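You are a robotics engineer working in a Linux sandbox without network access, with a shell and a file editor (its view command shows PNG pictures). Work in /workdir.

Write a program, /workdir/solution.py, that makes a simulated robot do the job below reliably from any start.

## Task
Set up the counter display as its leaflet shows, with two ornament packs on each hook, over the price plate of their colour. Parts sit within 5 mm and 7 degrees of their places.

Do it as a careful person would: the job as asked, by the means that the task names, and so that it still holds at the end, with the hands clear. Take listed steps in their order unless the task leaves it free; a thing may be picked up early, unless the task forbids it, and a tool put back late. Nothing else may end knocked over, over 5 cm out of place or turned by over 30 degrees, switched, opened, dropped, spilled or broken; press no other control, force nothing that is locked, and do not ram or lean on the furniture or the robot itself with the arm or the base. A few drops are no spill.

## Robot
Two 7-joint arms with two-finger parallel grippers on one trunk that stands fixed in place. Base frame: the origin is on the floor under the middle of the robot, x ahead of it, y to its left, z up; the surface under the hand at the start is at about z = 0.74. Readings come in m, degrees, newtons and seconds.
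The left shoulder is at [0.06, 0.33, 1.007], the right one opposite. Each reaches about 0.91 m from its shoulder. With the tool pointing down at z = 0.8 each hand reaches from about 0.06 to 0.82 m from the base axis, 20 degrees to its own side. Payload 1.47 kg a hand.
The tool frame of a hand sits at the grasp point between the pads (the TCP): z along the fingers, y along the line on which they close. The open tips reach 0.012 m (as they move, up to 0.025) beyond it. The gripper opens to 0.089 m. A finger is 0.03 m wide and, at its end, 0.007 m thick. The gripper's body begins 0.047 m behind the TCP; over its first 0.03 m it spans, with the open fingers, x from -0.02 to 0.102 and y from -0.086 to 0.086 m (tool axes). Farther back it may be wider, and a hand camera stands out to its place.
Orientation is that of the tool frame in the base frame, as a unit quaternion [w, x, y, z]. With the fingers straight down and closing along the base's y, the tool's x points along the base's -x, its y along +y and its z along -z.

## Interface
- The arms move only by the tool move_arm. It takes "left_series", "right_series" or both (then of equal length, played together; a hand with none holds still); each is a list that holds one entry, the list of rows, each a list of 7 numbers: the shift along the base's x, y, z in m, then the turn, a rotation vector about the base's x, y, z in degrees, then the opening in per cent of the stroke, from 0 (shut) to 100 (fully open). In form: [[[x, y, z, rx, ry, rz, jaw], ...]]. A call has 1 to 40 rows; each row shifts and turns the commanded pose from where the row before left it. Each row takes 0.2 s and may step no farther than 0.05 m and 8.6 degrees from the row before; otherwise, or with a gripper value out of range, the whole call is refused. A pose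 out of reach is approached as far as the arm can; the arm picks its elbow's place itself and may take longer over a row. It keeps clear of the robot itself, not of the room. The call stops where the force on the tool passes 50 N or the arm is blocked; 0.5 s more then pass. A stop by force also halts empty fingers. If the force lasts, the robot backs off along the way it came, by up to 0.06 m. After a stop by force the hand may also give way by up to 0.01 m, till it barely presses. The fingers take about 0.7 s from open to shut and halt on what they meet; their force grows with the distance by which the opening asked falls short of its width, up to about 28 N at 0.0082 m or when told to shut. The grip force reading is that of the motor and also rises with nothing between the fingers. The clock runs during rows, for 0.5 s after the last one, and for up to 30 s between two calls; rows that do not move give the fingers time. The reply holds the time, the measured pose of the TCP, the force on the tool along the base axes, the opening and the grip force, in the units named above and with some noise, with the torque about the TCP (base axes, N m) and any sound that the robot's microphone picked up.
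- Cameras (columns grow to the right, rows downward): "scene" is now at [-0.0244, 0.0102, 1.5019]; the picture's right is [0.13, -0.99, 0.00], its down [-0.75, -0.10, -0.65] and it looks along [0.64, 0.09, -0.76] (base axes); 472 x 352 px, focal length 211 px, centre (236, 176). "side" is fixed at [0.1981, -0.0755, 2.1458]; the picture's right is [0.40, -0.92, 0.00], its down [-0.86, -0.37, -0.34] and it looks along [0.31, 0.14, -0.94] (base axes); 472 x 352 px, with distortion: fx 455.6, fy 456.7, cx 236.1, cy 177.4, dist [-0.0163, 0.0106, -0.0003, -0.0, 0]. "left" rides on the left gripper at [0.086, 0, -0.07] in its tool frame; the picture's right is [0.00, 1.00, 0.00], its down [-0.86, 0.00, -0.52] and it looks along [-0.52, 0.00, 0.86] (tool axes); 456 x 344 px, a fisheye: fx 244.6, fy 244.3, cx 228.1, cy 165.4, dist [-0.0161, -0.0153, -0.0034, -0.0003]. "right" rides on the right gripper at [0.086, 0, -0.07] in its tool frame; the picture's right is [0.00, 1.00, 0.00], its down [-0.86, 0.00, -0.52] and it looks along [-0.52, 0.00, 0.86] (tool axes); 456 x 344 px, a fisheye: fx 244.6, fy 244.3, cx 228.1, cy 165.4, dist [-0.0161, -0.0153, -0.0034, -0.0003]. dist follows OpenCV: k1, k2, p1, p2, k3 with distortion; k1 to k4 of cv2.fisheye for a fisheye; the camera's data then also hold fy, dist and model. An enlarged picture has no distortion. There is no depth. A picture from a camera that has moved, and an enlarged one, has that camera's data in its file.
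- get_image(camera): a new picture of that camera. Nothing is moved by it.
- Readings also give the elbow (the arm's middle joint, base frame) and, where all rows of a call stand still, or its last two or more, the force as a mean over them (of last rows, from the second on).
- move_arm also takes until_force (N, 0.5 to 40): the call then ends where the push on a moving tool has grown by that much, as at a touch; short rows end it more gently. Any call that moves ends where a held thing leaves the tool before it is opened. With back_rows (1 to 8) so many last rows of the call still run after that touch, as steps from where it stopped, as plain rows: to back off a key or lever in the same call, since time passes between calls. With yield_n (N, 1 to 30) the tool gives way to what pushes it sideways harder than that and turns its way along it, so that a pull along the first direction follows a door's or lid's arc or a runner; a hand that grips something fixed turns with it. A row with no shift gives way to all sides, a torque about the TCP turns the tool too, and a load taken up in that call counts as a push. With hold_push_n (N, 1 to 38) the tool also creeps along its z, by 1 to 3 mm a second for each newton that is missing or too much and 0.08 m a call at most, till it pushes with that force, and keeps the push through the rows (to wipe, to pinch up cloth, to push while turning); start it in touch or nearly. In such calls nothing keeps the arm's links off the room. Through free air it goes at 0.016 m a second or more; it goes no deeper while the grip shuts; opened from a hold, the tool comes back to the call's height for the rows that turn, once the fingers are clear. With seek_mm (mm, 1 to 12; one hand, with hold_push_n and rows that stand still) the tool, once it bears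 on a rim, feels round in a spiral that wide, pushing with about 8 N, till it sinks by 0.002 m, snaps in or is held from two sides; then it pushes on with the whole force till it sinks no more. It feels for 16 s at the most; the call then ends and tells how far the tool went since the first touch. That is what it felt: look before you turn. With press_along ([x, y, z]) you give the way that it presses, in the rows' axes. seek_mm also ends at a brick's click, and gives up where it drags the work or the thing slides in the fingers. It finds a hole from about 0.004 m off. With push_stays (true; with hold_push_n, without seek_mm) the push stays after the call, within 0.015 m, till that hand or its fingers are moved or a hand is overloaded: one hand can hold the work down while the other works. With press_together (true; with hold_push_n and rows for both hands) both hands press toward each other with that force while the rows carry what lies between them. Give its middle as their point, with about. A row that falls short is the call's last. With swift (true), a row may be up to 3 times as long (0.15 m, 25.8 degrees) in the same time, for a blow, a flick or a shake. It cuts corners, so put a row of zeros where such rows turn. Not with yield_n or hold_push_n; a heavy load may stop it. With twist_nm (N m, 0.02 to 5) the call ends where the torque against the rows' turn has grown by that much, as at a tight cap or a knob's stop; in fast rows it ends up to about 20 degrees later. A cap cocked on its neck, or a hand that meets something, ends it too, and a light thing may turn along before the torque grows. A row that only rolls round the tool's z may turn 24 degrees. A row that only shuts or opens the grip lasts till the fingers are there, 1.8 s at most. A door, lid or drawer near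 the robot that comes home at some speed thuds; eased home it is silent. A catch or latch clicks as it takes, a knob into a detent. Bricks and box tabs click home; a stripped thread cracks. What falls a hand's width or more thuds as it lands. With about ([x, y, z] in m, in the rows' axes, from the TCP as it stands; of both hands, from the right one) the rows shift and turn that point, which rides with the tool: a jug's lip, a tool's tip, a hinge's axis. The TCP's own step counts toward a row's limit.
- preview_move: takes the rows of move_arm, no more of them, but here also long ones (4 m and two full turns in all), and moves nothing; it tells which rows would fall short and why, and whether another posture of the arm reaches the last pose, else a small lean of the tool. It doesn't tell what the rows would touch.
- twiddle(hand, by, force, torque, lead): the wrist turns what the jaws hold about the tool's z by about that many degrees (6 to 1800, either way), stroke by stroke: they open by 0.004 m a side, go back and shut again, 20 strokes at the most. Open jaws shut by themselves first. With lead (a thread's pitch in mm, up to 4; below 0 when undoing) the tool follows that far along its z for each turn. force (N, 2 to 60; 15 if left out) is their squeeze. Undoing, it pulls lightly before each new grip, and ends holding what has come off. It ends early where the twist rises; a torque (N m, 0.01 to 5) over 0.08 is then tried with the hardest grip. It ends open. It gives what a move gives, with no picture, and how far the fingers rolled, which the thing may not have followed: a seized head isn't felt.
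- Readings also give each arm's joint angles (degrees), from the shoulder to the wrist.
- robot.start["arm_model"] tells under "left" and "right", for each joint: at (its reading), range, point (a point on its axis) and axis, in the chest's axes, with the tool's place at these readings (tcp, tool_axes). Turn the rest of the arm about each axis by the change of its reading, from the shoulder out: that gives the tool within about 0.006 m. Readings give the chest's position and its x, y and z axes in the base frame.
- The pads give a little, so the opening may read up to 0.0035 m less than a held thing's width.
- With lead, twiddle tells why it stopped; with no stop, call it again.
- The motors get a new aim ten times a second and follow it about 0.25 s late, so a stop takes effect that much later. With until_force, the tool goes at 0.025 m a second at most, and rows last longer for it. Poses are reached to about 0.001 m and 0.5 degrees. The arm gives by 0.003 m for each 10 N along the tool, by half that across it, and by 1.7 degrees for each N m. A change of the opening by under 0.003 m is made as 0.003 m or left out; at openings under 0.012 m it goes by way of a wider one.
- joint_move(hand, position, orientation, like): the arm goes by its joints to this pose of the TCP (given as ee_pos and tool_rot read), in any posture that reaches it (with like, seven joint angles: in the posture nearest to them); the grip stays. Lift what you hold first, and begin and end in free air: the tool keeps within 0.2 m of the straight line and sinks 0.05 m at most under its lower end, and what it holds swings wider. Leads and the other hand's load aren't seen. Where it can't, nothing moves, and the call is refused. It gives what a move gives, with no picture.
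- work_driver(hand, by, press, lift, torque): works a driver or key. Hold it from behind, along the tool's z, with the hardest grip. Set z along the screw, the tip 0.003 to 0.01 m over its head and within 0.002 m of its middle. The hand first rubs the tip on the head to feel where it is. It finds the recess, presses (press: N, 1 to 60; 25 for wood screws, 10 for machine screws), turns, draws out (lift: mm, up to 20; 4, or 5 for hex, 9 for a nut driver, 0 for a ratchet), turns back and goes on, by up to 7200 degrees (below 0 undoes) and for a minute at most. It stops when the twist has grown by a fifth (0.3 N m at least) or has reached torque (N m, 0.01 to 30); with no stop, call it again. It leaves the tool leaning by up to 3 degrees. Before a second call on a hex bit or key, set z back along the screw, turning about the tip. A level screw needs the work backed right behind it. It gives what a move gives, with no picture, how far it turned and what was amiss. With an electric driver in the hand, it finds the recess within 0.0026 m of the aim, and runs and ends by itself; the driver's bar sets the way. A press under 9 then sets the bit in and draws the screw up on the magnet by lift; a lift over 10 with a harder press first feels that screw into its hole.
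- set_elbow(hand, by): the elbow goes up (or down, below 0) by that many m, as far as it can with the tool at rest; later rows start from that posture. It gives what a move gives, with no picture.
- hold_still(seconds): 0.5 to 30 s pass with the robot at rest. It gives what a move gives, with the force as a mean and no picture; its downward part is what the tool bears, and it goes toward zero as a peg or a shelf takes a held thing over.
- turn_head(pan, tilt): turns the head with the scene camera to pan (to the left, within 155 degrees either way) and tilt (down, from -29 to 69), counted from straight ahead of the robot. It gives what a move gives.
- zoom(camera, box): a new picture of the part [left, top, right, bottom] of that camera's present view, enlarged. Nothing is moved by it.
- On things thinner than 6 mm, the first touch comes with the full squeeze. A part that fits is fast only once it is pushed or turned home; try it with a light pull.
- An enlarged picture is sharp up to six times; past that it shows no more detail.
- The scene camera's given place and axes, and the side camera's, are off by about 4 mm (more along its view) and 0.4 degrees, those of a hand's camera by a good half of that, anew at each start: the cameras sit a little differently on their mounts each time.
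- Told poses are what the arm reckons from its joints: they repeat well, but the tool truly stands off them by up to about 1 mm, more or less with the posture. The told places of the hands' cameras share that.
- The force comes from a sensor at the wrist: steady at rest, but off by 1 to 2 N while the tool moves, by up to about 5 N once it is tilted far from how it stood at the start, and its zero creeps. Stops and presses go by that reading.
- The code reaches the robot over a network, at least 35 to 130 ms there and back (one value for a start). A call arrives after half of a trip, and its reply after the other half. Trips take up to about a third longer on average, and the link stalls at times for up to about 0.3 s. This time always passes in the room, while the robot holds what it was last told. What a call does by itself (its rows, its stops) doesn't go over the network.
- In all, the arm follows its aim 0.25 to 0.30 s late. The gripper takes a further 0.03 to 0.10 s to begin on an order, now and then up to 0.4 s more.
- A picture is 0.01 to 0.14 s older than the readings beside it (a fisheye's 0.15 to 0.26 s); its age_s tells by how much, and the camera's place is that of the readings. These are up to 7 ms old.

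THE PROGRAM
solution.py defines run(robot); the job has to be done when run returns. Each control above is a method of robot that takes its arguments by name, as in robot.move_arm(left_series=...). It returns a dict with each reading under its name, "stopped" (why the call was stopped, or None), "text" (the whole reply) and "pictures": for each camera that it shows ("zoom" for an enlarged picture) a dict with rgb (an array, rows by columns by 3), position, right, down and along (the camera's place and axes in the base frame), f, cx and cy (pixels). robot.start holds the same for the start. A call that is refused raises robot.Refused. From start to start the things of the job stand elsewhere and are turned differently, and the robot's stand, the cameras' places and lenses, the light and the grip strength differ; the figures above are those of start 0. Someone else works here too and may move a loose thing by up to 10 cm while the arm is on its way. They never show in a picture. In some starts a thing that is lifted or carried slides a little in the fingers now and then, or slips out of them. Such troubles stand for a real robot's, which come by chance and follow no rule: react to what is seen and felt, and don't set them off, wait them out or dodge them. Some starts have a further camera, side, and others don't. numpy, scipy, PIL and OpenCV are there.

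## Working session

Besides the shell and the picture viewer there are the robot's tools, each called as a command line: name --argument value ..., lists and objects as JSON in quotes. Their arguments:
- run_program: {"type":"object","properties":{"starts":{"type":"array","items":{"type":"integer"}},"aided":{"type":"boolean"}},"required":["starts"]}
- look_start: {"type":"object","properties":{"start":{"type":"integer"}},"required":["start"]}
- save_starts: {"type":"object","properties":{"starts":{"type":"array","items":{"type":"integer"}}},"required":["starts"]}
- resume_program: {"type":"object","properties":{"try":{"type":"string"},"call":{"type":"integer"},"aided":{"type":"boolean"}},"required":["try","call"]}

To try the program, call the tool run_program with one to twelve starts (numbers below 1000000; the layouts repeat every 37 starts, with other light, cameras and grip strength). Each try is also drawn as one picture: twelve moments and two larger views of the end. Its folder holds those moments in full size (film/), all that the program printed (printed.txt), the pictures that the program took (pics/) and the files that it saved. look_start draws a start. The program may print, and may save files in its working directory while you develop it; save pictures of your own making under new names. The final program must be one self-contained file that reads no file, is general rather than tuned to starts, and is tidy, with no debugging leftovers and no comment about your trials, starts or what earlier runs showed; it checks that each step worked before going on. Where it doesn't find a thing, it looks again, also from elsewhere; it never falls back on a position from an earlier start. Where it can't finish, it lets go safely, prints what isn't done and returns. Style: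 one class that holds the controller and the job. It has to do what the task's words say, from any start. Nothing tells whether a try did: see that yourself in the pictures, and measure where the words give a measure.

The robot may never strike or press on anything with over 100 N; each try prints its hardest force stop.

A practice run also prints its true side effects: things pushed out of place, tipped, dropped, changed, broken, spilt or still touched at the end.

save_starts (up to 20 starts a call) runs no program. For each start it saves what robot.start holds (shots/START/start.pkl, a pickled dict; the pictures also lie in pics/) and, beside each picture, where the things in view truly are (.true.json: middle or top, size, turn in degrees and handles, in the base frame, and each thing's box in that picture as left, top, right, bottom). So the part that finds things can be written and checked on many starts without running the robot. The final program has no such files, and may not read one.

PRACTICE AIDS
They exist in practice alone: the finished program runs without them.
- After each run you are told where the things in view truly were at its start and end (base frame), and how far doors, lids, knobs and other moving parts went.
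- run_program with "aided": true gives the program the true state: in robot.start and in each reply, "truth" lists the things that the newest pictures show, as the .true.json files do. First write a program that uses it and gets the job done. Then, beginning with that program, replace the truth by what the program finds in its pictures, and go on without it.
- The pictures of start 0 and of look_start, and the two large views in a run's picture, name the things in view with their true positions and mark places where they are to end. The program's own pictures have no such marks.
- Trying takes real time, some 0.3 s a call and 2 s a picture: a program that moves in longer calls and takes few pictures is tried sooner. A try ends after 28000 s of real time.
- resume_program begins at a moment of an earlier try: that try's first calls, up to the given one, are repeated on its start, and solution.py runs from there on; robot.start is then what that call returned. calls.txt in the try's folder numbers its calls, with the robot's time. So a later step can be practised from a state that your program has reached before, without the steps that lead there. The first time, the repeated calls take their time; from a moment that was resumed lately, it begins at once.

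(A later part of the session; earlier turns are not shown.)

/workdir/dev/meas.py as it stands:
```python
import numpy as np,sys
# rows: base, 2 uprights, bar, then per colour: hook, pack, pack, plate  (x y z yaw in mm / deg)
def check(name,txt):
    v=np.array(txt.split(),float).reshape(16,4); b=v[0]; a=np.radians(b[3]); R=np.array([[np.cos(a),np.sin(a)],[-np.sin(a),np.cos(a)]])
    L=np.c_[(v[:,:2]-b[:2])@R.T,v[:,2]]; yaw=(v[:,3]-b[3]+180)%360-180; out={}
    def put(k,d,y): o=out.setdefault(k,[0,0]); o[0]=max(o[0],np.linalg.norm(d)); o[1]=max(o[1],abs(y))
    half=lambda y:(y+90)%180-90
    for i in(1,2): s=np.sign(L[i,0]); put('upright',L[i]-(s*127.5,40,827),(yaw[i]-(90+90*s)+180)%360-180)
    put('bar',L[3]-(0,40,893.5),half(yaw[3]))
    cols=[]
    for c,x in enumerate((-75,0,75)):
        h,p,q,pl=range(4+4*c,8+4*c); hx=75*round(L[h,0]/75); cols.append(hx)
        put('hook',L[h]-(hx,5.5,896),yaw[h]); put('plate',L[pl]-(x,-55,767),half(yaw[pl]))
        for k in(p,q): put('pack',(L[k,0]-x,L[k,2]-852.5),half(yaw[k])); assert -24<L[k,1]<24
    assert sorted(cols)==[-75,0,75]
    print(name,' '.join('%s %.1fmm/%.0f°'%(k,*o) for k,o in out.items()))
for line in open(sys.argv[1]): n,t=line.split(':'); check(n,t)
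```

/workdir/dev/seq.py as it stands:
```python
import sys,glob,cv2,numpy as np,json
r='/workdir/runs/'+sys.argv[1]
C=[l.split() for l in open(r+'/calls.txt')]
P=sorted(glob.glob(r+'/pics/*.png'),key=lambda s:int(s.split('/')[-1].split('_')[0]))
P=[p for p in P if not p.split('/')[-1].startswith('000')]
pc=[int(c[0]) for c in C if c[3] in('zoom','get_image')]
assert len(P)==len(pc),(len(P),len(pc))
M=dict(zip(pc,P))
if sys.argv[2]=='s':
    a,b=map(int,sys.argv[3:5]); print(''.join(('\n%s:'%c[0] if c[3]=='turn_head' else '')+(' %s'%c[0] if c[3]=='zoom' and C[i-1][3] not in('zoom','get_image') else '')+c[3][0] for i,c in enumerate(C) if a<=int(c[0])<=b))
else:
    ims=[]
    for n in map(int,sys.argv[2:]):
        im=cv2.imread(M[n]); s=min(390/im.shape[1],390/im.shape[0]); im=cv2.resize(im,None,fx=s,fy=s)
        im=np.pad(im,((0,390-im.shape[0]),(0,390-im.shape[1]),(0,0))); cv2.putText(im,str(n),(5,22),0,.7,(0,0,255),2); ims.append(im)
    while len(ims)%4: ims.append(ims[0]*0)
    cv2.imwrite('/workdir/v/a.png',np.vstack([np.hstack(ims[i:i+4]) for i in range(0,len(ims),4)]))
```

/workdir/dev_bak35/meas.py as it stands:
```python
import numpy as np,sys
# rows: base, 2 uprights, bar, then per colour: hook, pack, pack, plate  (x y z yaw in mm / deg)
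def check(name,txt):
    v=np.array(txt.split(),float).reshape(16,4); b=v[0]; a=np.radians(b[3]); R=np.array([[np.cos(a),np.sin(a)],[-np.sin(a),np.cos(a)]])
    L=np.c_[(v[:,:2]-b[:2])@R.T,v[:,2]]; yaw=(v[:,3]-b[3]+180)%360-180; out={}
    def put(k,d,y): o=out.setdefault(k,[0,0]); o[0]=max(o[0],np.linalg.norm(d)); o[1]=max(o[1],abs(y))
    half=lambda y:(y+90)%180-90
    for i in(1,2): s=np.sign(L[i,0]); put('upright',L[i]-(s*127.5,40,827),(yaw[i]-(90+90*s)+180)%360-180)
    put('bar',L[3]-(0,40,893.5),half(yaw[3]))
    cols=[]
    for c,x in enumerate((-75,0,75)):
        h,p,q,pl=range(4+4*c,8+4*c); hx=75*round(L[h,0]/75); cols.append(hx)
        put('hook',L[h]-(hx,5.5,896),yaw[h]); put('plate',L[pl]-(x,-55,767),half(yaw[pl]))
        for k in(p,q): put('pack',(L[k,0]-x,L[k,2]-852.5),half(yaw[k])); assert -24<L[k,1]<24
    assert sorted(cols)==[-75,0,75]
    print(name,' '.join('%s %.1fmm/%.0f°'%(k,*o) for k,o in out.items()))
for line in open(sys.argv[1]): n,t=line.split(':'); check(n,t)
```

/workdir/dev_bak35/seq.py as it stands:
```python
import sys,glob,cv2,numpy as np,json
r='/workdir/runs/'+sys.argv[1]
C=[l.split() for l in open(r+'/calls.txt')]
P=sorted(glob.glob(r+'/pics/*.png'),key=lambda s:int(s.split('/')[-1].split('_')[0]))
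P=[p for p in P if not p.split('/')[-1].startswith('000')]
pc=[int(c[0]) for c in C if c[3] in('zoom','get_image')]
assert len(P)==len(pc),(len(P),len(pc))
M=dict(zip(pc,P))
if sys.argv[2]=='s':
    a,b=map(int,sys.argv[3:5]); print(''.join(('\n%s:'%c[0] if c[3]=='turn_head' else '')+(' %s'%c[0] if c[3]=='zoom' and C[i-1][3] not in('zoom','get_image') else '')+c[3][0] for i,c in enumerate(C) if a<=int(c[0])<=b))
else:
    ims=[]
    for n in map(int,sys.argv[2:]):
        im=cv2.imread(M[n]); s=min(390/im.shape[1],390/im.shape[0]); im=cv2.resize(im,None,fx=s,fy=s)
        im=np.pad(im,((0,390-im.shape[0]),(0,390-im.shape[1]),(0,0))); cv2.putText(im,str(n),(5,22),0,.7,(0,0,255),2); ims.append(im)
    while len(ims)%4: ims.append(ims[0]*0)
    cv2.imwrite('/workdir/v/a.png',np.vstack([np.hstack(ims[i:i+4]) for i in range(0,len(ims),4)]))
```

run_program --starts '[207,208,224,229,231,233,234,236,239,240,241,243]'

```text
start 207: the program ran to its end; ended at 1258 s after 725 calls; force stops 0; side effects: none; picture: runs/037_start207/film.png
truly, at the start (base frame, m): display base middle [0.685, 0.022, 0.763], turned -90.0 degrees; slotted upright middle [0.711, 0.29, 0.82], turned -84.0 degrees; slotted upright middle [0.718, 0.221, 0.82], turned 96.0 degrees; notched crossbar middle [0.516, -0.012, 0.755], turned -84.0 degrees; bar hook middle [0.847, 0.284, 0.755], turned 109.0 degrees; snowflake ornament pack middle [0.555, -0.306, 0.778], turned 38.0 degrees; snowflake ornament pack middle [0.594, -0.206, 0.778], turned 73.0 degrees; price plate middle [0.63, 0.247, 0.76], turned -84.0 degrees; bar hook middle [0.531, 0.275, 0.755], turned -2.0 degrees; penguin ornament pack middle [0.71, -0.272, 0.778], turned -101.0 degrees; penguin ornament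 pack middle [0.655, -0.206, 0.778], turned -88.0 degrees; price plate middle [0.67, 0.251, 0.76], turned -84.0 degrees; bar hook middle [0.52, 0.398, 0.755], turned 117.0 degrees; star ornament pack middle [0.775, -0.159, 0.778], turned 12.0 degrees; star ornament pack middle [0.578, 0.084, 0.778], turned -102.0 degrees; price plate middle [0.59, 0.244, 0.76], turned -84.0 degrees
truly, at the end (base frame, m): display base middle [0.685, 0.022, 0.763], turned -90.0 degrees; slotted upright middle [0.724, 0.149, 0.827], turned -90.0 degrees; slotted upright middle [0.724, -0.106, 0.827], turned 90.0 degrees; notched crossbar middle [0.723, 0.021, 0.893], turned 90.0 degrees; bar hook middle [0.689, -0.054, 0.896], turned -90.0 degrees; snowflake ornament pack middle [0.674, 0.096, 0.852], turned -90.0 degrees; snowflake ornament pack middle [0.692, 0.096, 0.853], turned 90.0 degrees; price plate middle [0.63, 0.097, 0.767], turned 89.0 degrees; bar hook middle [0.689, 0.021, 0.896], turned -90.0 degrees; penguin ornament pack middle [0.675, 0.021, 0.852], turned -90.0 degrees; penguin ornament pack middle [0.695, 0.021, 0.853], turned 90.0 degrees; price plate middle [0.63, 0.022, 0.767], turned -91.0 degrees; bar hook middle [0.689, 0.096, 0.896], turned -90.0 degrees; star ornament pack middle [0.695, -0.054, 0.853], turned -91.0 degrees; star ornament pack middle [0.674, -0.054, 0.852], turned 89.0 degrees; price plate middle [0.629, -0.053, 0.767], turned -90.0 degrees
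The display is set up.

start 208: the program ran to its end; ended at 1065 s after 667 calls; force stops 0; side effects: none; picture: runs/037_start208/film.png
truly, at the start (base frame, m): display base middle [0.658, 0.065, 0.763], turned -101.0 degrees; slotted upright middle [0.732, 0.356, 0.82], turned -89.0 degrees; slotted upright middle [0.733, 0.286, 0.82], turned 91.0 degrees; notched crossbar middle [0.534, -0.08, 0.751], turned -89.0 degrees; bar hook middle [0.536, 0.376, 0.755], turned -18.0 degrees; snowflake ornament pack middle [0.652, -0.144, 0.778], turned -95.0 degrees; snowflake ornament pack middle [0.653, -0.261, 0.778], turned -167.0 degrees; price plate middle [0.648, 0.32, 0.76], turned -89.0 degrees; bar hook middle [0.642, 0.434, 0.755], turned -142.0 degrees; penguin ornament pack middle [0.59, -0.218, 0.778], turned 120.0 degrees; penguin ornament pack middle [0.481, -0.221, 0.778], turned -158.0 degrees; price plate middle [0.688, 0.32, 0.76], turned -89.0 degrees; bar hook middle [0.495, 0.226, 0.755], turned 76.0 degrees; star ornament pack middle [0.465, -0.283, 0.778], turned -37.0 degrees; star ornament pack middle [0.471, -0.124, 0.778], turned 83.0 degrees; price plate middle [0.608, 0.319, 0.76], turned -89.0 degrees
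truly, at the end (base frame, m): display base middle [0.658, 0.065, 0.763], turned -101.0 degrees; slotted upright middle [0.721, 0.183, 0.827], turned -101.0 degrees; slotted upright middle [0.672, -0.068, 0.827], turned 79.0 degrees; notched crossbar middle [0.696, 0.057, 0.893], turned 79.0 degrees; bar hook middle [0.677, 0.137, 0.896], turned -101.0 degrees; snowflake ornament pack middle [0.682, 0.136, 0.853], turned -102.0 degrees; snowflake ornament pack middle [0.662, 0.14, 0.852], turned 79.0 degrees; price plate middle [0.619, 0.149, 0.767], turned 79.0 degrees; bar hook middle [0.648, -0.009, 0.896], turned -101.0 degrees; penguin ornament pack middle [0.67, 0.063, 0.853], turned -101.0 degrees; penguin ornament pack middle [0.648, 0.067, 0.852], turned -101.0 degrees; price plate middle [0.604, 0.076, 0.767], turned -101.0 degrees; bar hook middle [0.662, 0.064, 0.896], turned -101.0 degrees; star ornament pack middle [0.634, -0.007, 0.852], turned -101.0 degrees; star ornament pack middle [0.656, -0.011, 0.853], turned -101.0 degrees; price plate middle [0.59, 0.003, 0.767], turned -101.0 degrees
The display is set up.

start 224: the program ran to its end; ended at 1146 s after 683 calls; force stops 0; side effects: none; picture: runs/037_start224/film.png
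truly, at the start (base frame, m): display base middle [0.51, -0.063, 0.763], turned -92.0 degrees; slotted upright middle [0.648, 0.198, 0.82], turned -93.0 degrees; slotted upright middle [0.645, 0.128, 0.82], turned 87.0 degrees; notched crossbar middle [0.389, -0.146, 0.755], turned -92.0 degrees; bar hook middle [0.636, -0.04, 0.755], turned -160.0 degrees; snowflake ornament pack middle [0.488, -0.314, 0.778], turned 155.0 degrees; snowflake ornament pack middle [0.644, -0.299, 0.778], turned -152.0 degrees; price plate middle [0.562, 0.168, 0.76], turned -93.0 degrees; bar hook middle [0.399, 0.077, 0.755], turned -6.0 degrees; penguin ornament pack middle [0.363, -0.369, 0.778], turned -141.0 degrees; penguin ornament pack middle [0.476, -0.417, 0.778], turned -25.0 degrees; price plate middle [0.602, 0.166, 0.76], turned -93.0 degrees; bar hook middle [0.466, 0.298, 0.755], turned -130.0 degrees; star ornament pack middle [0.569, -0.294, 0.778], turned -105.0 degrees; star ornament pack middle [0.338, -0.29, 0.778], turned 61.0 degrees; price plate middle [0.522, 0.17, 0.76], turned -93.0 degrees
truly, at the end (base frame, m): display base middle [0.51, -0.063, 0.763], turned -92.0 degrees; slotted upright middle [0.544, -0.192, 0.827], turned 88.0 degrees; slotted upright middle [0.554, 0.064, 0.827], turned -92.0 degrees; notched crossbar middle [0.548, -0.065, 0.893], turned 88.0 degrees; bar hook middle [0.51, -0.138, 0.896], turned -92.0 degrees; snowflake ornament pack middle [0.502, 0.012, 0.851], turned -93.0 degrees; snowflake ornament pack middle [0.522, 0.011, 0.853], turned 89.0 degrees; price plate middle [0.458, 0.015, 0.767], turned -92.0 degrees; bar hook middle [0.516, 0.011, 0.896], turned -92.0 degrees; penguin ornament pack middle [0.5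, -0.063, 0.852], turned -90.0 degrees; penguin ornament pack middle [0.52, -0.064, 0.853], turned -92.0 degrees; price plate middle [0.455, -0.06, 0.767], turned -92.0 degrees; bar hook middle [0.513, -0.064, 0.896], turned -92.0 degrees; star ornament pack middle [0.516, -0.138, 0.853], turned -92.0 degrees; star ornament pack middle [0.496, -0.137, 0.851], turned 88.0 degrees; price plate middle [0.452, -0.136, 0.767], turned 87.0 degrees
The display is set up.

start 229: the program ran to its end; ended at 1518 s after 886 calls; force stops 0; side effects: none; picture: runs/037_start229/film.png
truly, at the start (base frame, m): display base middle [0.511, -0.086, 0.763], turned -89.0 degrees; slotted upright middle [0.589, 0.216, 0.82], turned -84.0 degrees; slotted upright middle [0.596, 0.147, 0.82], turned 96.0 degrees; notched crossbar middle [0.383, -0.094, 0.755], turned -85.0 degrees; bar hook middle [0.409, 0.183, 0.755], turned 161.0 degrees; snowflake ornament pack middle [0.448, -0.365, 0.778], turned -41.0 degrees; snowflake ornament pack middle [0.655, -0.155, 0.778], turned -114.0 degrees; price plate middle [0.508, 0.173, 0.76], turned -84.0 degrees; bar hook middle [0.37, 0.276, 0.755], turned 104.0 degrees; penguin ornament pack middle [0.357, -0.278, 0.778], turned 152.0 degrees; penguin ornament pack middle [0.517, -0.329, 0.778], turned -93.0 degrees; price plate middle [0.547, 0.177, 0.76], turned -84.0 degrees; bar hook middle [0.686, 0.235, 0.755], turned 13.0 degrees; star ornament pack middle [0.606, -0.267, 0.778], turned -3.0 degrees; star ornament pack middle [0.369, -0.367, 0.778], turned 51.0 degrees; price plate middle [0.468, 0.169, 0.76], turned -84.0 degrees
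truly, at the end (base frame, m): display base middle [0.511, -0.086, 0.763], turned -89.0 degrees; slotted upright middle [0.553, -0.213, 0.827], turned 91.0 degrees; slotted upright middle [0.549, 0.043, 0.827], turned -89.0 degrees; notched crossbar middle [0.551, -0.085, 0.893], turned 91.0 degrees; bar hook middle [0.515, -0.011, 0.896], turned -89.0 degrees; snowflake ornament pack middle [0.5, -0.012, 0.852], turned -89.0 degrees; snowflake ornament pack middle [0.518, -0.011, 0.853], turned -89.0 degrees; price plate middle [0.455, -0.012, 0.767], turned 91.0 degrees; bar hook middle [0.516, -0.086, 0.896], turned -89.0 degrees; penguin ornament pack middle [0.501, -0.087, 0.852], turned 90.0 degrees; penguin ornament pack middle [0.523, -0.086, 0.854], turned -89.0 degrees; price plate middle [0.456, -0.086, 0.767], turned 91.0 degrees; bar hook middle [0.517, -0.161, 0.896], turned -89.0 degrees; star ornament pack middle [0.523, -0.161, 0.853], turned -89.0 degrees; star ornament pack middle [0.503, -0.161, 0.852], turned -89.0 degrees; price plate middle [0.457, -0.162, 0.767], turned -89.0 degrees
The display is set up.

start 231: the program ran to its end; ended at 1002 s after 662 calls; force stops 0; side effects: none; picture: runs/037_start231/film.png
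truly, at the start (base frame, m): display base middle [0.626, 0.126, 0.763], turned -93.0 degrees; slotted upright middle [0.73, 0.393, 0.82], turned -94.0 degrees; slotted upright middle [0.726, 0.323, 0.82], turned 86.0 degrees; notched crossbar middle [0.484, 0.096, 0.755], turned -102.0 degrees; bar hook middle [0.822, 0.422, 0.755], turned 53.0 degrees; snowflake ornament pack middle [0.576, -0.161, 0.778], turned 66.0 degrees; snowflake ornament pack middle [0.458, -0.155, 0.778], turned -115.0 degrees; price plate middle [0.643, 0.364, 0.76], turned -94.0 degrees; bar hook middle [0.629, 0.513, 0.755], turned -38.0 degrees; penguin ornament pack middle [0.757, 0.177, 0.778], turned 35.0 degrees; penguin ornament pack middle [0.518, -0.162, 0.778], turned -104.0 degrees; price plate middle [0.683, 0.361, 0.76], turned -94.0 degrees; bar hook middle [0.549, 0.451, 0.755], turned 10.0 degrees; star ornament pack middle [0.644, -0.186, 0.778], turned -110.0 degrees; star ornament pack middle [0.703, -0.092, 0.778], turned -39.0 degrees; price plate middle [0.603, 0.366, 0.76], turned -94.0 degrees
truly, at the end (base frame, m): display base middle [0.626, 0.126, 0.763], turned -93.0 degrees; slotted upright middle [0.672, 0.252, 0.827], turned -93.0 degrees; slotted upright middle [0.658, -0.004, 0.827], turned 87.0 degrees; notched crossbar middle [0.664, 0.124, 0.893], turned -93.0 degrees; bar hook middle [0.63, 0.125, 0.896], turned -93.0 degrees; snowflake ornament pack middle [0.618, 0.202, 0.852], turned -94.0 degrees; snowflake ornament pack middle [0.641, 0.2, 0.853], turned -93.0 degrees; price plate middle [0.574, 0.204, 0.767], turned -93.0 degrees; bar hook middle [0.626, 0.051, 0.896], turned -93.0 degrees; penguin ornament pack middle [0.615, 0.126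, 0.852], turned -93.0 degrees; penguin ornament pack middle [0.635, 0.125, 0.853], turned -94.0 degrees; price plate middle [0.571, 0.128, 0.767], turned -93.0 degrees; bar hook middle [0.634, 0.201, 0.896], turned -93.0 degrees; star ornament pack middle [0.632, 0.05, 0.853], turned 87.0 degrees; star ornament pack middle [0.611, 0.051, 0.852], turned -93.0 degrees; price plate middle [0.567, 0.054, 0.767], turned 87.0 degrees
The display is set up.

start 233: the program ran to its end; ended at 1073 s after 677 calls; force stops 0; side effects: none; picture: runs/037_start233/film.png
truly, at the start (base frame, m): display base middle [0.701, 0.003, 0.763], turned -76.0 degrees; slotted upright middle [0.794, 0.271, 0.82], turned -92.0 degrees; slotted upright middle [0.792, 0.201, 0.82], turned 88.0 degrees; notched crossbar middle [0.547, -0.055, 0.755], turned -86.0 degrees; bar hook middle [0.593, 0.223, 0.755], turned -111.0 degrees; snowflake ornament pack middle [0.749, -0.246, 0.778], turned 129.0 degrees; snowflake ornament pack middle [0.588, -0.226, 0.778], turned -47.0 degrees; price plate middle [0.708, 0.239, 0.76], turned -92.0 degrees; bar hook middle [0.509, 0.12, 0.755], turned 86.0 degrees; penguin ornament pack middle [0.519, -0.243, 0.778], turned 162.0 degrees; penguin ornament pack middle [0.813, -0.247, 0.778], turned 170.0 degrees; price plate middle [0.748, 0.238, 0.76], turned -92.0 degrees; bar hook middle [0.593, 0.323, 0.755], turned -10.0 degrees; star ornament pack middle [0.65, -0.351, 0.778], turned 96.0 degrees; star ornament pack middle [0.667, -0.254, 0.778], turned -123.0 degrees; price plate middle [0.668, 0.241, 0.76], turned -92.0 degrees
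truly, at the end (base frame, m): display base middle [0.701, 0.003, 0.763], turned -76.0 degrees; slotted upright middle [0.709, 0.137, 0.827], turned -76.0 degrees; slotted upright middle [0.769, -0.112, 0.827], turned 104.0 degrees; notched crossbar middle [0.738, 0.012, 0.893], turned -76.0 degrees; bar hook middle [0.704, 0.004, 0.896], turned -76.0 degrees; snowflake ornament pack middle [0.673, 0.074, 0.852], turned 104.0 degrees; snowflake ornament pack middle [0.695, 0.079, 0.853], turned 103.0 degrees; price plate middle [0.629, 0.063, 0.767], turned -76.0 degrees; bar hook middle [0.687, 0.077, 0.896], turned -76.0 degrees; penguin ornament pack middle [0.712, 0.006, 0.853], turned -76.0 degrees; penguin ornament pack middle [0.69, 0.0, 0.852], turned 103.0 degrees; price plate middle [0.647, -0.01, 0.767], turned -76.0 degrees; bar hook middle [0.722, -0.069, 0.896], turned -76.0 degrees; star ornament pack middle [0.703, -0.074, 0.851], turned -77.0 degrees; star ornament pack middle [0.73, -0.067, 0.853], turned 105.0 degrees; price plate middle [0.665, -0.083, 0.767], turned -76.0 degrees
The display is set up.

start 234: the program ran to its end; ended at 1214 s after 771 calls; force stops 0; side effects: none; picture: runs/037_start234/film.png
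truly, at the start (base frame, m): display base middle [0.672, -0.023, 0.763], turned -79.0 degrees; slotted upright middle [0.694, 0.32, 0.82], turned -89.0 degrees; slotted upright middle [0.696, 0.25, 0.82], turned 91.0 degrees; notched crossbar middle [0.434, -0.05, 0.751], turned -93.0 degrees; bar hook middle [0.645, 0.415, 0.755], turned -107.0 degrees; snowflake ornament pack middle [0.547, -0.025, 0.778], turned -92.0 degrees; snowflake ornament pack middle [0.548, -0.234, 0.778], turned 83.0 degrees; price plate middle [0.61, 0.283, 0.76], turned -89.0 degrees; bar hook middle [0.486, 0.229, 0.755], turned -65.0 degrees; penguin ornament pack middle [0.676, -0.236, 0.778], turned 65.0 degrees; penguin ornament pack middle [0.593, -0.337, 0.778], turned -165.0 degrees; price plate middle [0.65, 0.284, 0.76], turned -89.0 degrees; bar hook middle [0.491, 0.337, 0.755], turned 87.0 degrees; star ornament pack middle [0.769, -0.274, 0.778], turned -42.0 degrees; star ornament pack middle [0.494, -0.217, 0.778], turned -48.0 degrees; price plate middle [0.57, 0.282, 0.76], turned -89.0 degrees
truly, at the end (base frame, m): display base middle [0.672, -0.023, 0.763], turned -79.0 degrees; slotted upright middle [0.687, 0.11, 0.827], turned -79.0 degrees; slotted upright middle [0.735, -0.141, 0.827], turned 101.0 degrees; notched crossbar middle [0.71, -0.016, 0.893], turned 101.0 degrees; bar hook middle [0.691, -0.096, 0.896], turned -79.0 degrees; snowflake ornament pack middle [0.67, 0.052, 0.853], turned 102.0 degrees; snowflake ornament pack middle [0.649, 0.049, 0.852], turned -78.0 degrees; price plate middle [0.604, 0.04, 0.767], turned -79.0 degrees; bar hook middle [0.676, -0.023, 0.896], turned -79.0 degrees; penguin ornament pack middle [0.663, -0.025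, 0.852], turned -79.0 degrees; penguin ornament pack middle [0.684, -0.021, 0.853], turned 102.0 degrees; price plate middle [0.618, -0.033, 0.767], turned -79.0 degrees; bar hook middle [0.662, 0.051, 0.896], turned -79.0 degrees; star ornament pack middle [0.697, -0.095, 0.853], turned -79.0 degrees; star ornament pack middle [0.677, -0.099, 0.852], turned -79.0 degrees; price plate middle [0.633, -0.108, 0.767], turned -79.0 degrees
Setback: the left arm did not reach its posture: it took another.
Setback: the pack slipped out of the right hand.
The display is set up.

start 236: the program ran to its end; ended at 4807 s after 2778 calls; force stops 0; side effects: none; picture: runs/037_start236/film.png
truly, at the start (base frame, m): display base middle [0.646, 0.097, 0.763], turned -87.0 degrees; slotted upright middle [0.785, 0.408, 0.82], turned -89.0 degrees; slotted upright middle [0.787, 0.338, 0.82], turned 91.0 degrees; notched crossbar middle [0.677, 0.286, 0.751], turned 178.0 degrees; bar hook middle [0.529, 0.418, 0.755], turned -97.0 degrees; snowflake ornament pack middle [0.644, -0.172, 0.778], turned 120.0 degrees; snowflake ornament pack middle [0.551, -0.138, 0.778], turned -175.0 degrees; price plate middle [0.701, 0.371, 0.76], turned -89.0 degrees; bar hook middle [0.495, 0.259, 0.755], turned 164.0 degrees; penguin ornament pack middle [0.739, -0.1, 0.778], turned 124.0 degrees; penguin ornament pack middle [0.792, -0.141, 0.778], turned 84.0 degrees; price plate middle [0.741, 0.372, 0.76], turned -89.0 degrees; bar hook middle [0.53, 0.49, 0.755], turned -148.0 degrees; star ornament pack middle [0.742, -0.239, 0.778], turned -70.0 degrees; star ornament pack middle [0.653, -0.103, 0.778], turned -113.0 degrees; price plate middle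 [0.661, 0.37, 0.76], turned -89.0 degrees
truly, at the end (base frame, m): display base middle [0.646, 0.097, 0.763], turned -87.0 degrees; slotted upright middle [0.678, 0.227, 0.827], turned -87.0 degrees; slotted upright middle [0.694, -0.028, 0.827], turned 93.0 degrees; notched crossbar middle [0.686, 0.1, 0.893], turned 93.0 degrees; bar hook middle [0.647, 0.172, 0.896], turned -87.0 degrees; snowflake ornament pack middle [0.633, 0.171, 0.852], turned 93.0 degrees; snowflake ornament pack middle [0.654, 0.173, 0.854], turned -87.0 degrees; price plate middle [0.587, 0.169, 0.767], turned 93.0 degrees; bar hook middle [0.725, 0.027, 0.899], turned 93.0 degrees; penguin ornament pack middle [0.638, 0.096, 0.852], turned 93.0 degrees; penguin ornament pack middle [0.657, 0.098, 0.854], turned 93.0 degrees; price plate middle [0.591, 0.094, 0.767], turned -87.0 degrees; bar hook middle [0.652, 0.097, 0.896], turned -87.0 degrees; star ornament pack middle [0.529, -0.072, 0.749], turned 179.0 degrees; star ornament pack middle [0.525, -0.199, 0.778], turned 180.0 degrees; price plate middle [0.595, 0.018, 0.767], turned -87.0 degrees
Setback: the left hand missed the hook.
Setback: the pack has not stayed in its place.
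Setback: the pack has not stayed in its place.
Setback: the pack has not stayed in its place.
Setback: the pack slipped out of the right hand.
Setback: the pack slipped out of the left hand.
Setback: the left arm did not reach its posture: stopped (left hand): the held thing left the tool; the commanded pose is now the measured one.
Setback: the pack and its place do not show as they should.
Setback: the pack has not stayed in its place.
Setback: the pack and its place do not show as they should.
Setback: the pack has not stayed in its place.
Setback: the pack has not stayed in its place.
Setback: the pack slipped out of the right hand.
Setback: the right arm did not reach its posture: stopped (right hand): the held thing left the tool; the commanded pose is now the measured one.
Setback: the pack has not stayed in its place.
Setback: the pack and its place do not show as they should.
Setback: the pack slipped out of the left hand.
Setback: the pack has not stayed in its place.
Setback: the pack and its place do not show as they should.
Setback: the pack has not stayed in its place.
Setback: the pack and its place do not show as they should.
Setback: the pack and its place do not show as they should.
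Setback: the pack has not stayed in its place.
Setback: the pack has not stayed in its place.
Setback: the pack has not stayed in its place.
Setback: the pack slipped out of the left hand.
Setback: the pack has not stayed in its place.
Not done: the pack for place ('green', 0).
Not done: the pack for place ('green', 1).
The display is not finished.

start 239: the program ran to its end; ended at 1206 s after 723 calls; force stops 0; side effects: none; picture: runs/037_start239/film.png
truly, at the start (base frame, m): display base middle [0.621, 0.055, 0.763], turned -101.0 degrees; slotted upright middle [0.69, 0.346, 0.82], turned -86.0 degrees; slotted upright middle [0.694, 0.276, 0.82], turned 94.0 degrees; notched crossbar middle [0.485, 0.075, 0.755], turned -94.0 degrees; bar hook middle [0.509, 0.274, 0.755], turned 3.0 degrees; snowflake ornament pack middle [0.42, -0.009, 0.778], turned 56.0 degrees; snowflake ornament pack middle [0.846, -0.162, 0.778], turned 90.0 degrees; price plate middle [0.607, 0.306, 0.76], turned -86.0 degrees; bar hook middle [0.735, 0.432, 0.755], turned 71.0 degrees; penguin ornament pack middle [0.525, -0.203, 0.778], turned -52.0 degrees; penguin ornament pack middle [0.636, -0.259, 0.778], turned -72.0 degrees; price plate middle [0.647, 0.308, 0.76], turned -86.0 degrees; bar hook middle [0.592, 0.421, 0.755], turned 50.0 degrees; star ornament pack middle [0.456, -0.162, 0.778], turned 176.0 degrees; star ornament pack middle [0.599, -0.168, 0.778], turned 40.0 degrees; price plate middle [0.567, 0.303, 0.76], turned -86.0 degrees
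truly, at the end (base frame, m): display base middle [0.621, 0.055, 0.763], turned -101.0 degrees; slotted upright middle [0.635, -0.078, 0.827], turned 79.0 degrees; slotted upright middle [0.684, 0.173, 0.827], turned -101.0 degrees; notched crossbar middle [0.659, 0.047, 0.893], turned 79.0 degrees; bar hook middle [0.639, 0.127, 0.896], turned -101.0 degrees; snowflake ornament pack middle [0.647, 0.125, 0.853], turned 79.0 degrees; snowflake ornament pack middle [0.626, 0.129, 0.852], turned 79.0 degrees; price plate middle [0.582, 0.139, 0.767], turned 79.0 degrees; bar hook middle [0.625, 0.053, 0.896], turned -101.0 degrees; penguin ornament pack middle [0.61, 0.056, 0.852], turned 80.0 degrees; penguin ornament pack middle [0.632, 0.052, 0.853], turned 79.0 degrees; price plate middle [0.567, 0.066, 0.767], turned -102.0 degrees; bar hook middle [0.611, -0.021, 0.896], turned -101.0 degrees; star ornament pack middle [0.619, -0.022, 0.853], turned -101.0 degrees; star ornament pack middle [0.596, -0.018, 0.852], turned 79.0 degrees; price plate middle [0.553, -0.008, 0.767], turned -101.0 degrees
Setback: something near the upright has moved.
The display is set up.

start 240: the program ran to its end; ended at 1300 s after 775 calls; force stops 0; side effects: none; picture: runs/037_start240/film.png
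truly, at the start (base frame, m): display base middle [0.637, 0.024, 0.763], turned -90.0 degrees; slotted upright middle [0.636, 0.321, 0.82], turned -91.0 degrees; slotted upright middle [0.635, 0.251, 0.82], turned 89.0 degrees; notched crossbar middle [0.477, -0.017, 0.755], turned -92.0 degrees; bar hook middle [0.741, 0.122, 0.755], turned 21.0 degrees; snowflake ornament pack middle [0.87, -0.307, 0.778], turned 78.0 degrees; snowflake ornament pack middle [0.589, -0.296, 0.778], turned 85.0 degrees; price plate middle [0.55, 0.288, 0.76], turned -91.0 degrees; bar hook middle [0.453, 0.222, 0.755], turned -25.0 degrees; penguin ornament pack middle [0.502, -0.199, 0.778], turned -178.0 degrees; penguin ornament pack middle [0.51, -0.256, 0.778], turned 103.0 degrees; price plate middle [0.59, 0.287, 0.76], turned -91.0 degrees; bar hook middle [0.54, 0.059, 0.755], turned -175.0 degrees; star ornament pack middle [0.453, -0.29, 0.778], turned -122.0 degrees; star ornament pack middle [0.685, -0.273, 0.778], turned 76.0 degrees; price plate middle [0.51, 0.289, 0.76], turned -91.0 degrees
truly, at the end (base frame, m): display base middle [0.661, -0.061, 0.763], turned -88.0 degrees; slotted upright middle [0.704, -0.188, 0.827], turned 92.0 degrees; slotted upright middle [0.696, 0.068, 0.827], turned -88.0 degrees; notched crossbar middle [0.699, -0.06, 0.893], turned 92.0 degrees; bar hook middle [0.664, -0.06, 0.896], turned -88.0 degrees; snowflake ornament pack middle [0.647, 0.013, 0.852], turned 92.0 degrees; snowflake ornament pack middle [0.669, 0.014, 0.853], turned -88.0 degrees; price plate middle [0.603, 0.011, 0.767], turned 92.0 degrees; bar hook middle [0.667, -0.135, 0.896], turned -88.0 degrees; penguin ornament pack middle [0.672, -0.06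, 0.853], turned -87.0 degrees; penguin ornament pack middle [0.651, -0.061, 0.852], turned 93.0 degrees; price plate middle [0.606, -0.063, 0.767], turned 91.0 degrees; bar hook middle [0.662, 0.014, 0.896], turned -88.0 degrees; star ornament pack middle [0.674, -0.135, 0.853], turned 91.0 degrees; star ornament pack middle [0.652, -0.136, 0.852], turned 92.0 degrees; price plate middle [0.609, -0.138, 0.767], turned -88.0 degrees
Setback: the upright and its place do not show as they should.
Setback: the hook is not where it was.
The display is set up.

start 241: the program ran to its end; ended at 1579 s after 927 calls; force stops 0; side effects: none; picture: runs/037_start241/film.png
truly, at the start (base frame, m): display base middle [0.651, -0.012, 0.763], turned 87.0 degrees; slotted upright middle [0.718, 0.265, 0.82], turned -110.0 degrees; slotted upright middle [0.694, 0.199, 0.82], turned 70.0 degrees; notched crossbar middle [0.528, -0.057, 0.755], turned -87.0 degrees; bar hook middle [0.749, 0.407, 0.755], turned 94.0 degrees; snowflake ornament pack middle [0.447, -0.127, 0.778], turned -10.0 degrees; snowflake ornament pack middle [0.574, -0.296, 0.778], turned 14.0 degrees; price plate middle [0.626, 0.261, 0.76], turned -110.0 degrees; bar hook middle [0.487, 0.374, 0.755], turned 91.0 degrees; penguin ornament pack middle [0.741, -0.218, 0.778], turned 69.0 degrees; penguin ornament pack middle [0.583, -0.22, 0.778], turned -127.0 degrees; price plate middle [0.663, 0.247, 0.76], turned -110.0 degrees; bar hook middle [0.432, 0.027, 0.755], turned -173.0 degrees; star ornament pack middle [0.688, -0.253, 0.778], turned -80.0 degrees; star ornament pack middle [0.824, -0.338, 0.778], turned -95.0 degrees; price plate middle [0.588, 0.274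, 0.76], turned -110.0 degrees
truly, at the end (base frame, m): display base middle [0.651, -0.012, 0.763], turned 87.0 degrees; slotted upright middle [0.619, 0.118, 0.827], turned -93.0 degrees; slotted upright middle [0.604, -0.137, 0.827], turned 87.0 degrees; notched crossbar middle [0.612, -0.009, 0.893], turned 87.0 degrees; bar hook middle [0.651, 0.063, 0.896], turned 87.0 degrees; snowflake ornament pack middle [0.658, -0.087, 0.852], turned -94.0 degrees; snowflake ornament pack middle [0.637, -0.086, 0.853], turned -94.0 degrees; price plate middle [0.701, -0.09, 0.767], turned -93.0 degrees; bar hook middle [0.647, -0.012, 0.896], turned 87.0 degrees; penguin ornament pack middle [0.662, -0.012, 0.852], turned 86.0 degrees; penguin ornament pack middle [0.64, -0.011, 0.853], turned 87.0 degrees; price plate middle [0.705, -0.015, 0.767], turned -93.0 degrees; bar hook middle [0.642, -0.086, 0.896], turned 87.0 degrees; star ornament pack middle [0.646, 0.064, 0.853], turned -93.0 degrees; star ornament pack middle [0.665, 0.062, 0.852], turned -93.0 degrees; price plate middle [0.71, 0.06, 0.767], turned -93.0 degrees
Setback: the pack slipped out of the left hand.
The display is set up.

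start 243: the program ran to its end; ended at 1593 s after 924 calls; force stops 0; side effects: none; picture: runs/037_start243/film.png
truly, at the start (base frame, m): display base middle [0.635, 0.026, 0.763], turned 93.0 degrees; slotted upright middle [0.731, 0.29, 0.82], turned -90.0 degrees; slotted upright middle [0.732, 0.22, 0.82], turned 90.0 degrees; notched crossbar middle [0.666, -0.206, 0.751], turned -179.0 degrees; bar hook middle [0.623, 0.391, 0.755], turned -165.0 degrees; snowflake ornament pack middle [0.444, -0.163, 0.778], turned 0.0 degrees; snowflake ornament pack middle [0.809, -0.269, 0.778], turned 4.0 degrees; price plate middle [0.647, 0.255, 0.76], turned -90.0 degrees; bar hook middle [0.524, 0.297, 0.755], turned 131.0 degrees; penguin ornament pack middle [0.434, -0.293, 0.778], turned 42.0 degrees; penguin ornament pack middle [0.522, -0.248, 0.778], turned 162.0 degrees; price plate middle [0.687, 0.255, 0.76], turned -90.0 degrees; bar hook middle [0.675, 0.376, 0.755], turned -178.0 degrees; star ornament pack middle [0.654, -0.268, 0.778], turned 100.0 degrees; star ornament pack middle [0.7, -0.161, 0.778], turned 174.0 degrees; price plate middle [0.607, 0.255, 0.76], turned -90.0 degrees
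truly, at the end (base frame, m): display base middle [0.635, 0.026, 0.763], turned 93.0 degrees; slotted upright middle [0.589, 0.151, 0.827], turned -87.0 degrees; slotted upright middle [0.603, -0.105, 0.827], turned 93.0 degrees; notched crossbar middle [0.598, 0.024, 0.893], turned 93.0 degrees; bar hook middle [0.636, -0.05, 0.896], turned 93.0 degrees; snowflake ornament pack middle [0.63, -0.05, 0.853], turned 94.0 degrees; snowflake ornament pack middle [0.651, -0.049, 0.851], turned -88.0 degrees; price plate middle [0.694, -0.046, 0.767], turned 93.0 degrees; bar hook middle [0.628, 0.1, 0.896], turned 93.0 degrees; penguin ornament pack middle [0.646, 0.026, 0.851], turned -87.0 degrees; penguin ornament pack middle [0.625, 0.025, 0.853], turned -87.0 degrees; price plate middle [0.69, 0.028, 0.767], turned 93.0 degrees; bar hook middle [0.632, 0.026, 0.896], turned 93.0 degrees; star ornament pack middle [0.643, 0.101, 0.851], turned -87.0 degrees; star ornament pack middle [0.622, 0.1, 0.853], turned -87.0 degrees; price plate middle [0.686, 0.104, 0.767], turned -87.0 degrees
Setback: something is in the way of the plate.
Setback: the plate slipped out of the right hand.
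The display is set up.
```

```bash
cd /workdir/dev; kill $(cat /tmp/memlog.pid) 2>/dev/null; awk 'NR==1{m=$2} $2<m{m=$2} $3>x{x=$3} END{print "least free MB",m,"largest process MB",x,"oom kills",$4}' /tmp/memlog.txt
cat > end37.txt <<'E'
207: 685 22 763 -90 724 149 827 -90 724 -106 827 90 723 21 893 90 689 -54 896 -90 674 96 852 -90 692 96 853 90 630 97 767 89 689 21 896 -90 675 21 852 -90 695 21 853 90 630 22 767 -91 689 96 896 -90 695 -54 853 -91 674 -54 852 89 629 -53 767 -90
208: 658 65 763 -101 721 183 827 -101 672 -68 827 79 696 57 893 79 677 137 896 -101 682 136 853 -102 662 140 852 79 619 149 767 79 648 -9 896 -101 670 63 853 -101 648 67 852 -101 604 76 767 -101 662 64 896 -101 634 -7 852 -101 656 -11 853 -101 590 3 767 -101
224: 510 -63 763 -92 544 -192 827 88 554 64 827 -92 548 -65 893 88 510 -138 896 -92 502 12 851 -93 522 11 853 89 458 15 767 -92 516 11 896 -92 500 -63 852 -90 520 -64 853 -92 455 -60 767 -92 513 -64 896 -92 516 -138 853 -92 496 -137 851 88 452 -136 767 87
229: 511 -86 763 -89 553 -213 827 91 549 43 827 -89 551 -85 893 91 515 -11 896 -89 500 -12 852 -89 518 -11 853 -89 455 -12 767 91 516 -86 896 -89 501 -87 852 90 523 -86 854 -89 456 -86 767 91 517 -161 896 -89 523 -161 853 -89 503 -161 852 -89 457 -162 767 -89
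231: 626 126 763 -93 672 252 827 -93 658 -4 827 87 664 124 893 -93 630 125 896 -93 618 202 852 -94 641 200 853 -93 574 204 767 -93 626 51 896 -93 615 126 852 -93 635 125 853 -94 571 128 767 -93 634 201 896 -93 632 50 853 87 611 51 852 -93 567 54 767 87
233: 701 3 763 -76 709 137 827 -76 769 -112 827 104 738 12 893 -76 704 4 896 -76 673 74 852 104 695 79 853 103 629 63 767 -76 687 77 896 -76 712 6 853 -76 690 0 852 103 647 -10 767 -76 722 -69 896 -76 703 -74 851 -77 730 -67 853 105 665 -83 767 -76
234: 672 -23 763 -79 687 110 827 -79 735 -141 827 101 710 -16 893 101 691 -96 896 -79 670 52 853 102 649 49 852 -78 604 40 767 -79 676 -23 896 -79 663 -25 852 -79 684 -21 853 102 618 -33 767 -79 662 51 896 -79 697 -95 853 -79 677 -99 852 -79 633 -108 767 -79
239: 621 55 763 -101 635 -78 827 79 684 173 827 -101 659 47 893 79 639 127 896 -101 647 125 853 79 626 129 852 79 582 139 767 79 625 53 896 -101 610 56 852 80 632 52 853 79 567 66 767 -102 611 -21 896 -101 619 -22 853 -101 596 -18 852 79 553 -8 767 -101
240: 661 -61 763 -88 704 -188 827 92 696 68 827 -88 699 -60 893 92 664 -60 896 -88 647 13 852 92 669 14 853 -88 603 11 767 92 667 -135 896 -88 672 -60 853 -87 651 -61 852 93 606 -63 767 91 662 14 896 -88 674 -135 853 91 652 -136 852 92 609 -138 767 -88
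241: 651 -12 763 87 619 118 827 -93 604 -137 827 87 612 -9 893 87 651 63 896 87 658 -87 852 -94 637 -86 853 -94 701 -90 767 -93 647 -12 896 87 662 -12 852 86 640 -11 853 87 705 -15 767 -93 642 -86 896 87 646 64 853 -93 665 62 852 -93 710 60 767 -93
243: 635 26 763 93 589 151 827 -87 603 -105 827 93 598 24 893 93 636 -50 896 93 630 -50 853 94 651 -49 851 -88 694 -46 767 93 628 100 896 93 646 26 851 -87 625 25 853 -87 690 28 767 93 632 26 896 93 643 101 851 -87 622 100 853 -87 686 104 767 -87
E
python3 meas.py end37.txt; python3 seq.py 037_start236 s 80 520; md5sum /workdir/solution.py
```

```text
least free MB 1198 largest process MB 287 oom kills 2
207 upright 1.1mm/0° bar 2.3mm/0° hook 1.8mm/0° plate 1.0mm/1° pack 1.1mm/1°
208 upright 1.0mm/0° bar 1.4mm/0° hook 1.4mm/0° plate 1.2mm/0° pack 0.9mm/1°
224 upright 1.5mm/0° bar 2.1mm/0° hook 2.9mm/0° plate 1.2mm/1° pack 1.6mm/2°
229 upright 0.9mm/0° bar 0.6mm/0° hook 0.8mm/0° plate 1.0mm/0° pack 1.5mm/1°
231 upright 1.4mm/0° bar 2.0mm/0° hook 1.7mm/0° plate 1.0mm/0° pack 0.8mm/1°
233 upright 1.9mm/0° bar 2.0mm/0° hook 2.5mm/0° plate 0.8mm/0° pack 1.5mm/1°
234 upright 0.8mm/0° bar 1.5mm/0° hook 1.7mm/0° plate 1.1mm/0° pack 1.1mm/1°
239 upright 1.0mm/0° bar 1.4mm/0° hook 1.8mm/0° plate 0.7mm/1° pack 1.5mm/1°
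240 upright 1.7mm/0° bar 2.1mm/0° hook 2.6mm/0° plate 1.1mm/1° pack 0.8mm/1°
241 upright 1.4mm/0° bar 1.4mm/0° hook 1.6mm/0° plate 1.0mm/0° pack 0.8mm/1°
243 upright 2.0mm/0° bar 3.0mm/0° hook 2.7mm/0° plate 0.9mm/0° pack 1.7mm/1°
mjjm 84zzmmmmjjmjjjh 97zzmh 101zzzzmmmmm 110zzjjjmmjm 119zzmmmmjmjjh 130zzmh 134zzzzmmmmm 143zzjjmmjjm 152zzmmmmjjmjjh 164zzmh 168zzzzzmmmmm 178zzjjmjj 185zzmmmmjjjmjjjh 199zzmh 203zzzzmmmmmm 213zzjjjmjj 221zzmmmmjjjjmjjjh 236zzmh 240zzzzmmmmm 249zzjjjmjjm 258zzmmmmmj
266:tgzzzzzzzzzzmjjh 282zjh 285zjh 288zmjm 292zzmmmmjjjjjmjjjh 308zzmh 312zzzzmmmmmm 322zzjjjmjjm 331zzmmmmjjmjjh 343zzmh 347zzzzmmmmm 356zzjjmmmjjj 366zzmmmmjjjjjjjjmjjh 384zzmh 388zzzzmmmmm 397zzjjmjjjjjm 408zzmmmmjjjmmjjh 422zzmh 426zzzzmmmmm 435zzjjmmmjm 444zzmmmmjjjmjjh 457zzmh 461zzzzm 466zzmmmm 472zzmjjmjjm 481zzmmmmjjjjmmjjh 496zzmh 500zzzzm 505zzmmmm 511zzjjmmjjm 520z
1d66e472bf801a5a06d8035e60705dc8  /workdir/solution.py
```

View /workdir/runs/037_start236/film.png

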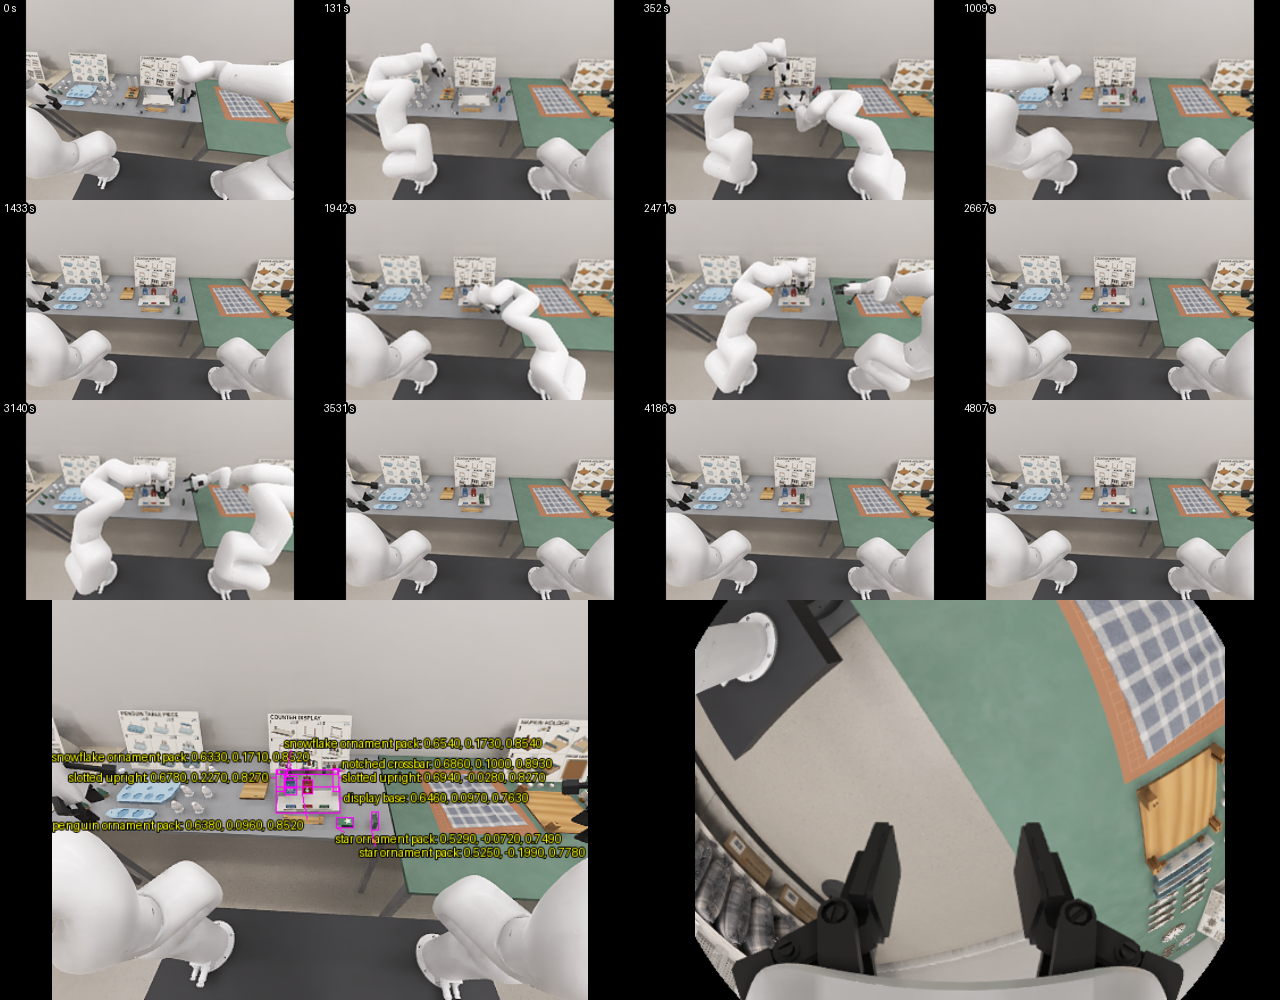

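```bash
cd /workdir/dev; python3 seq.py 037_start236 258 259 282 285 288 292 293 308 309 312 313 314 315 322 323 277
```

```text
(no output)
```

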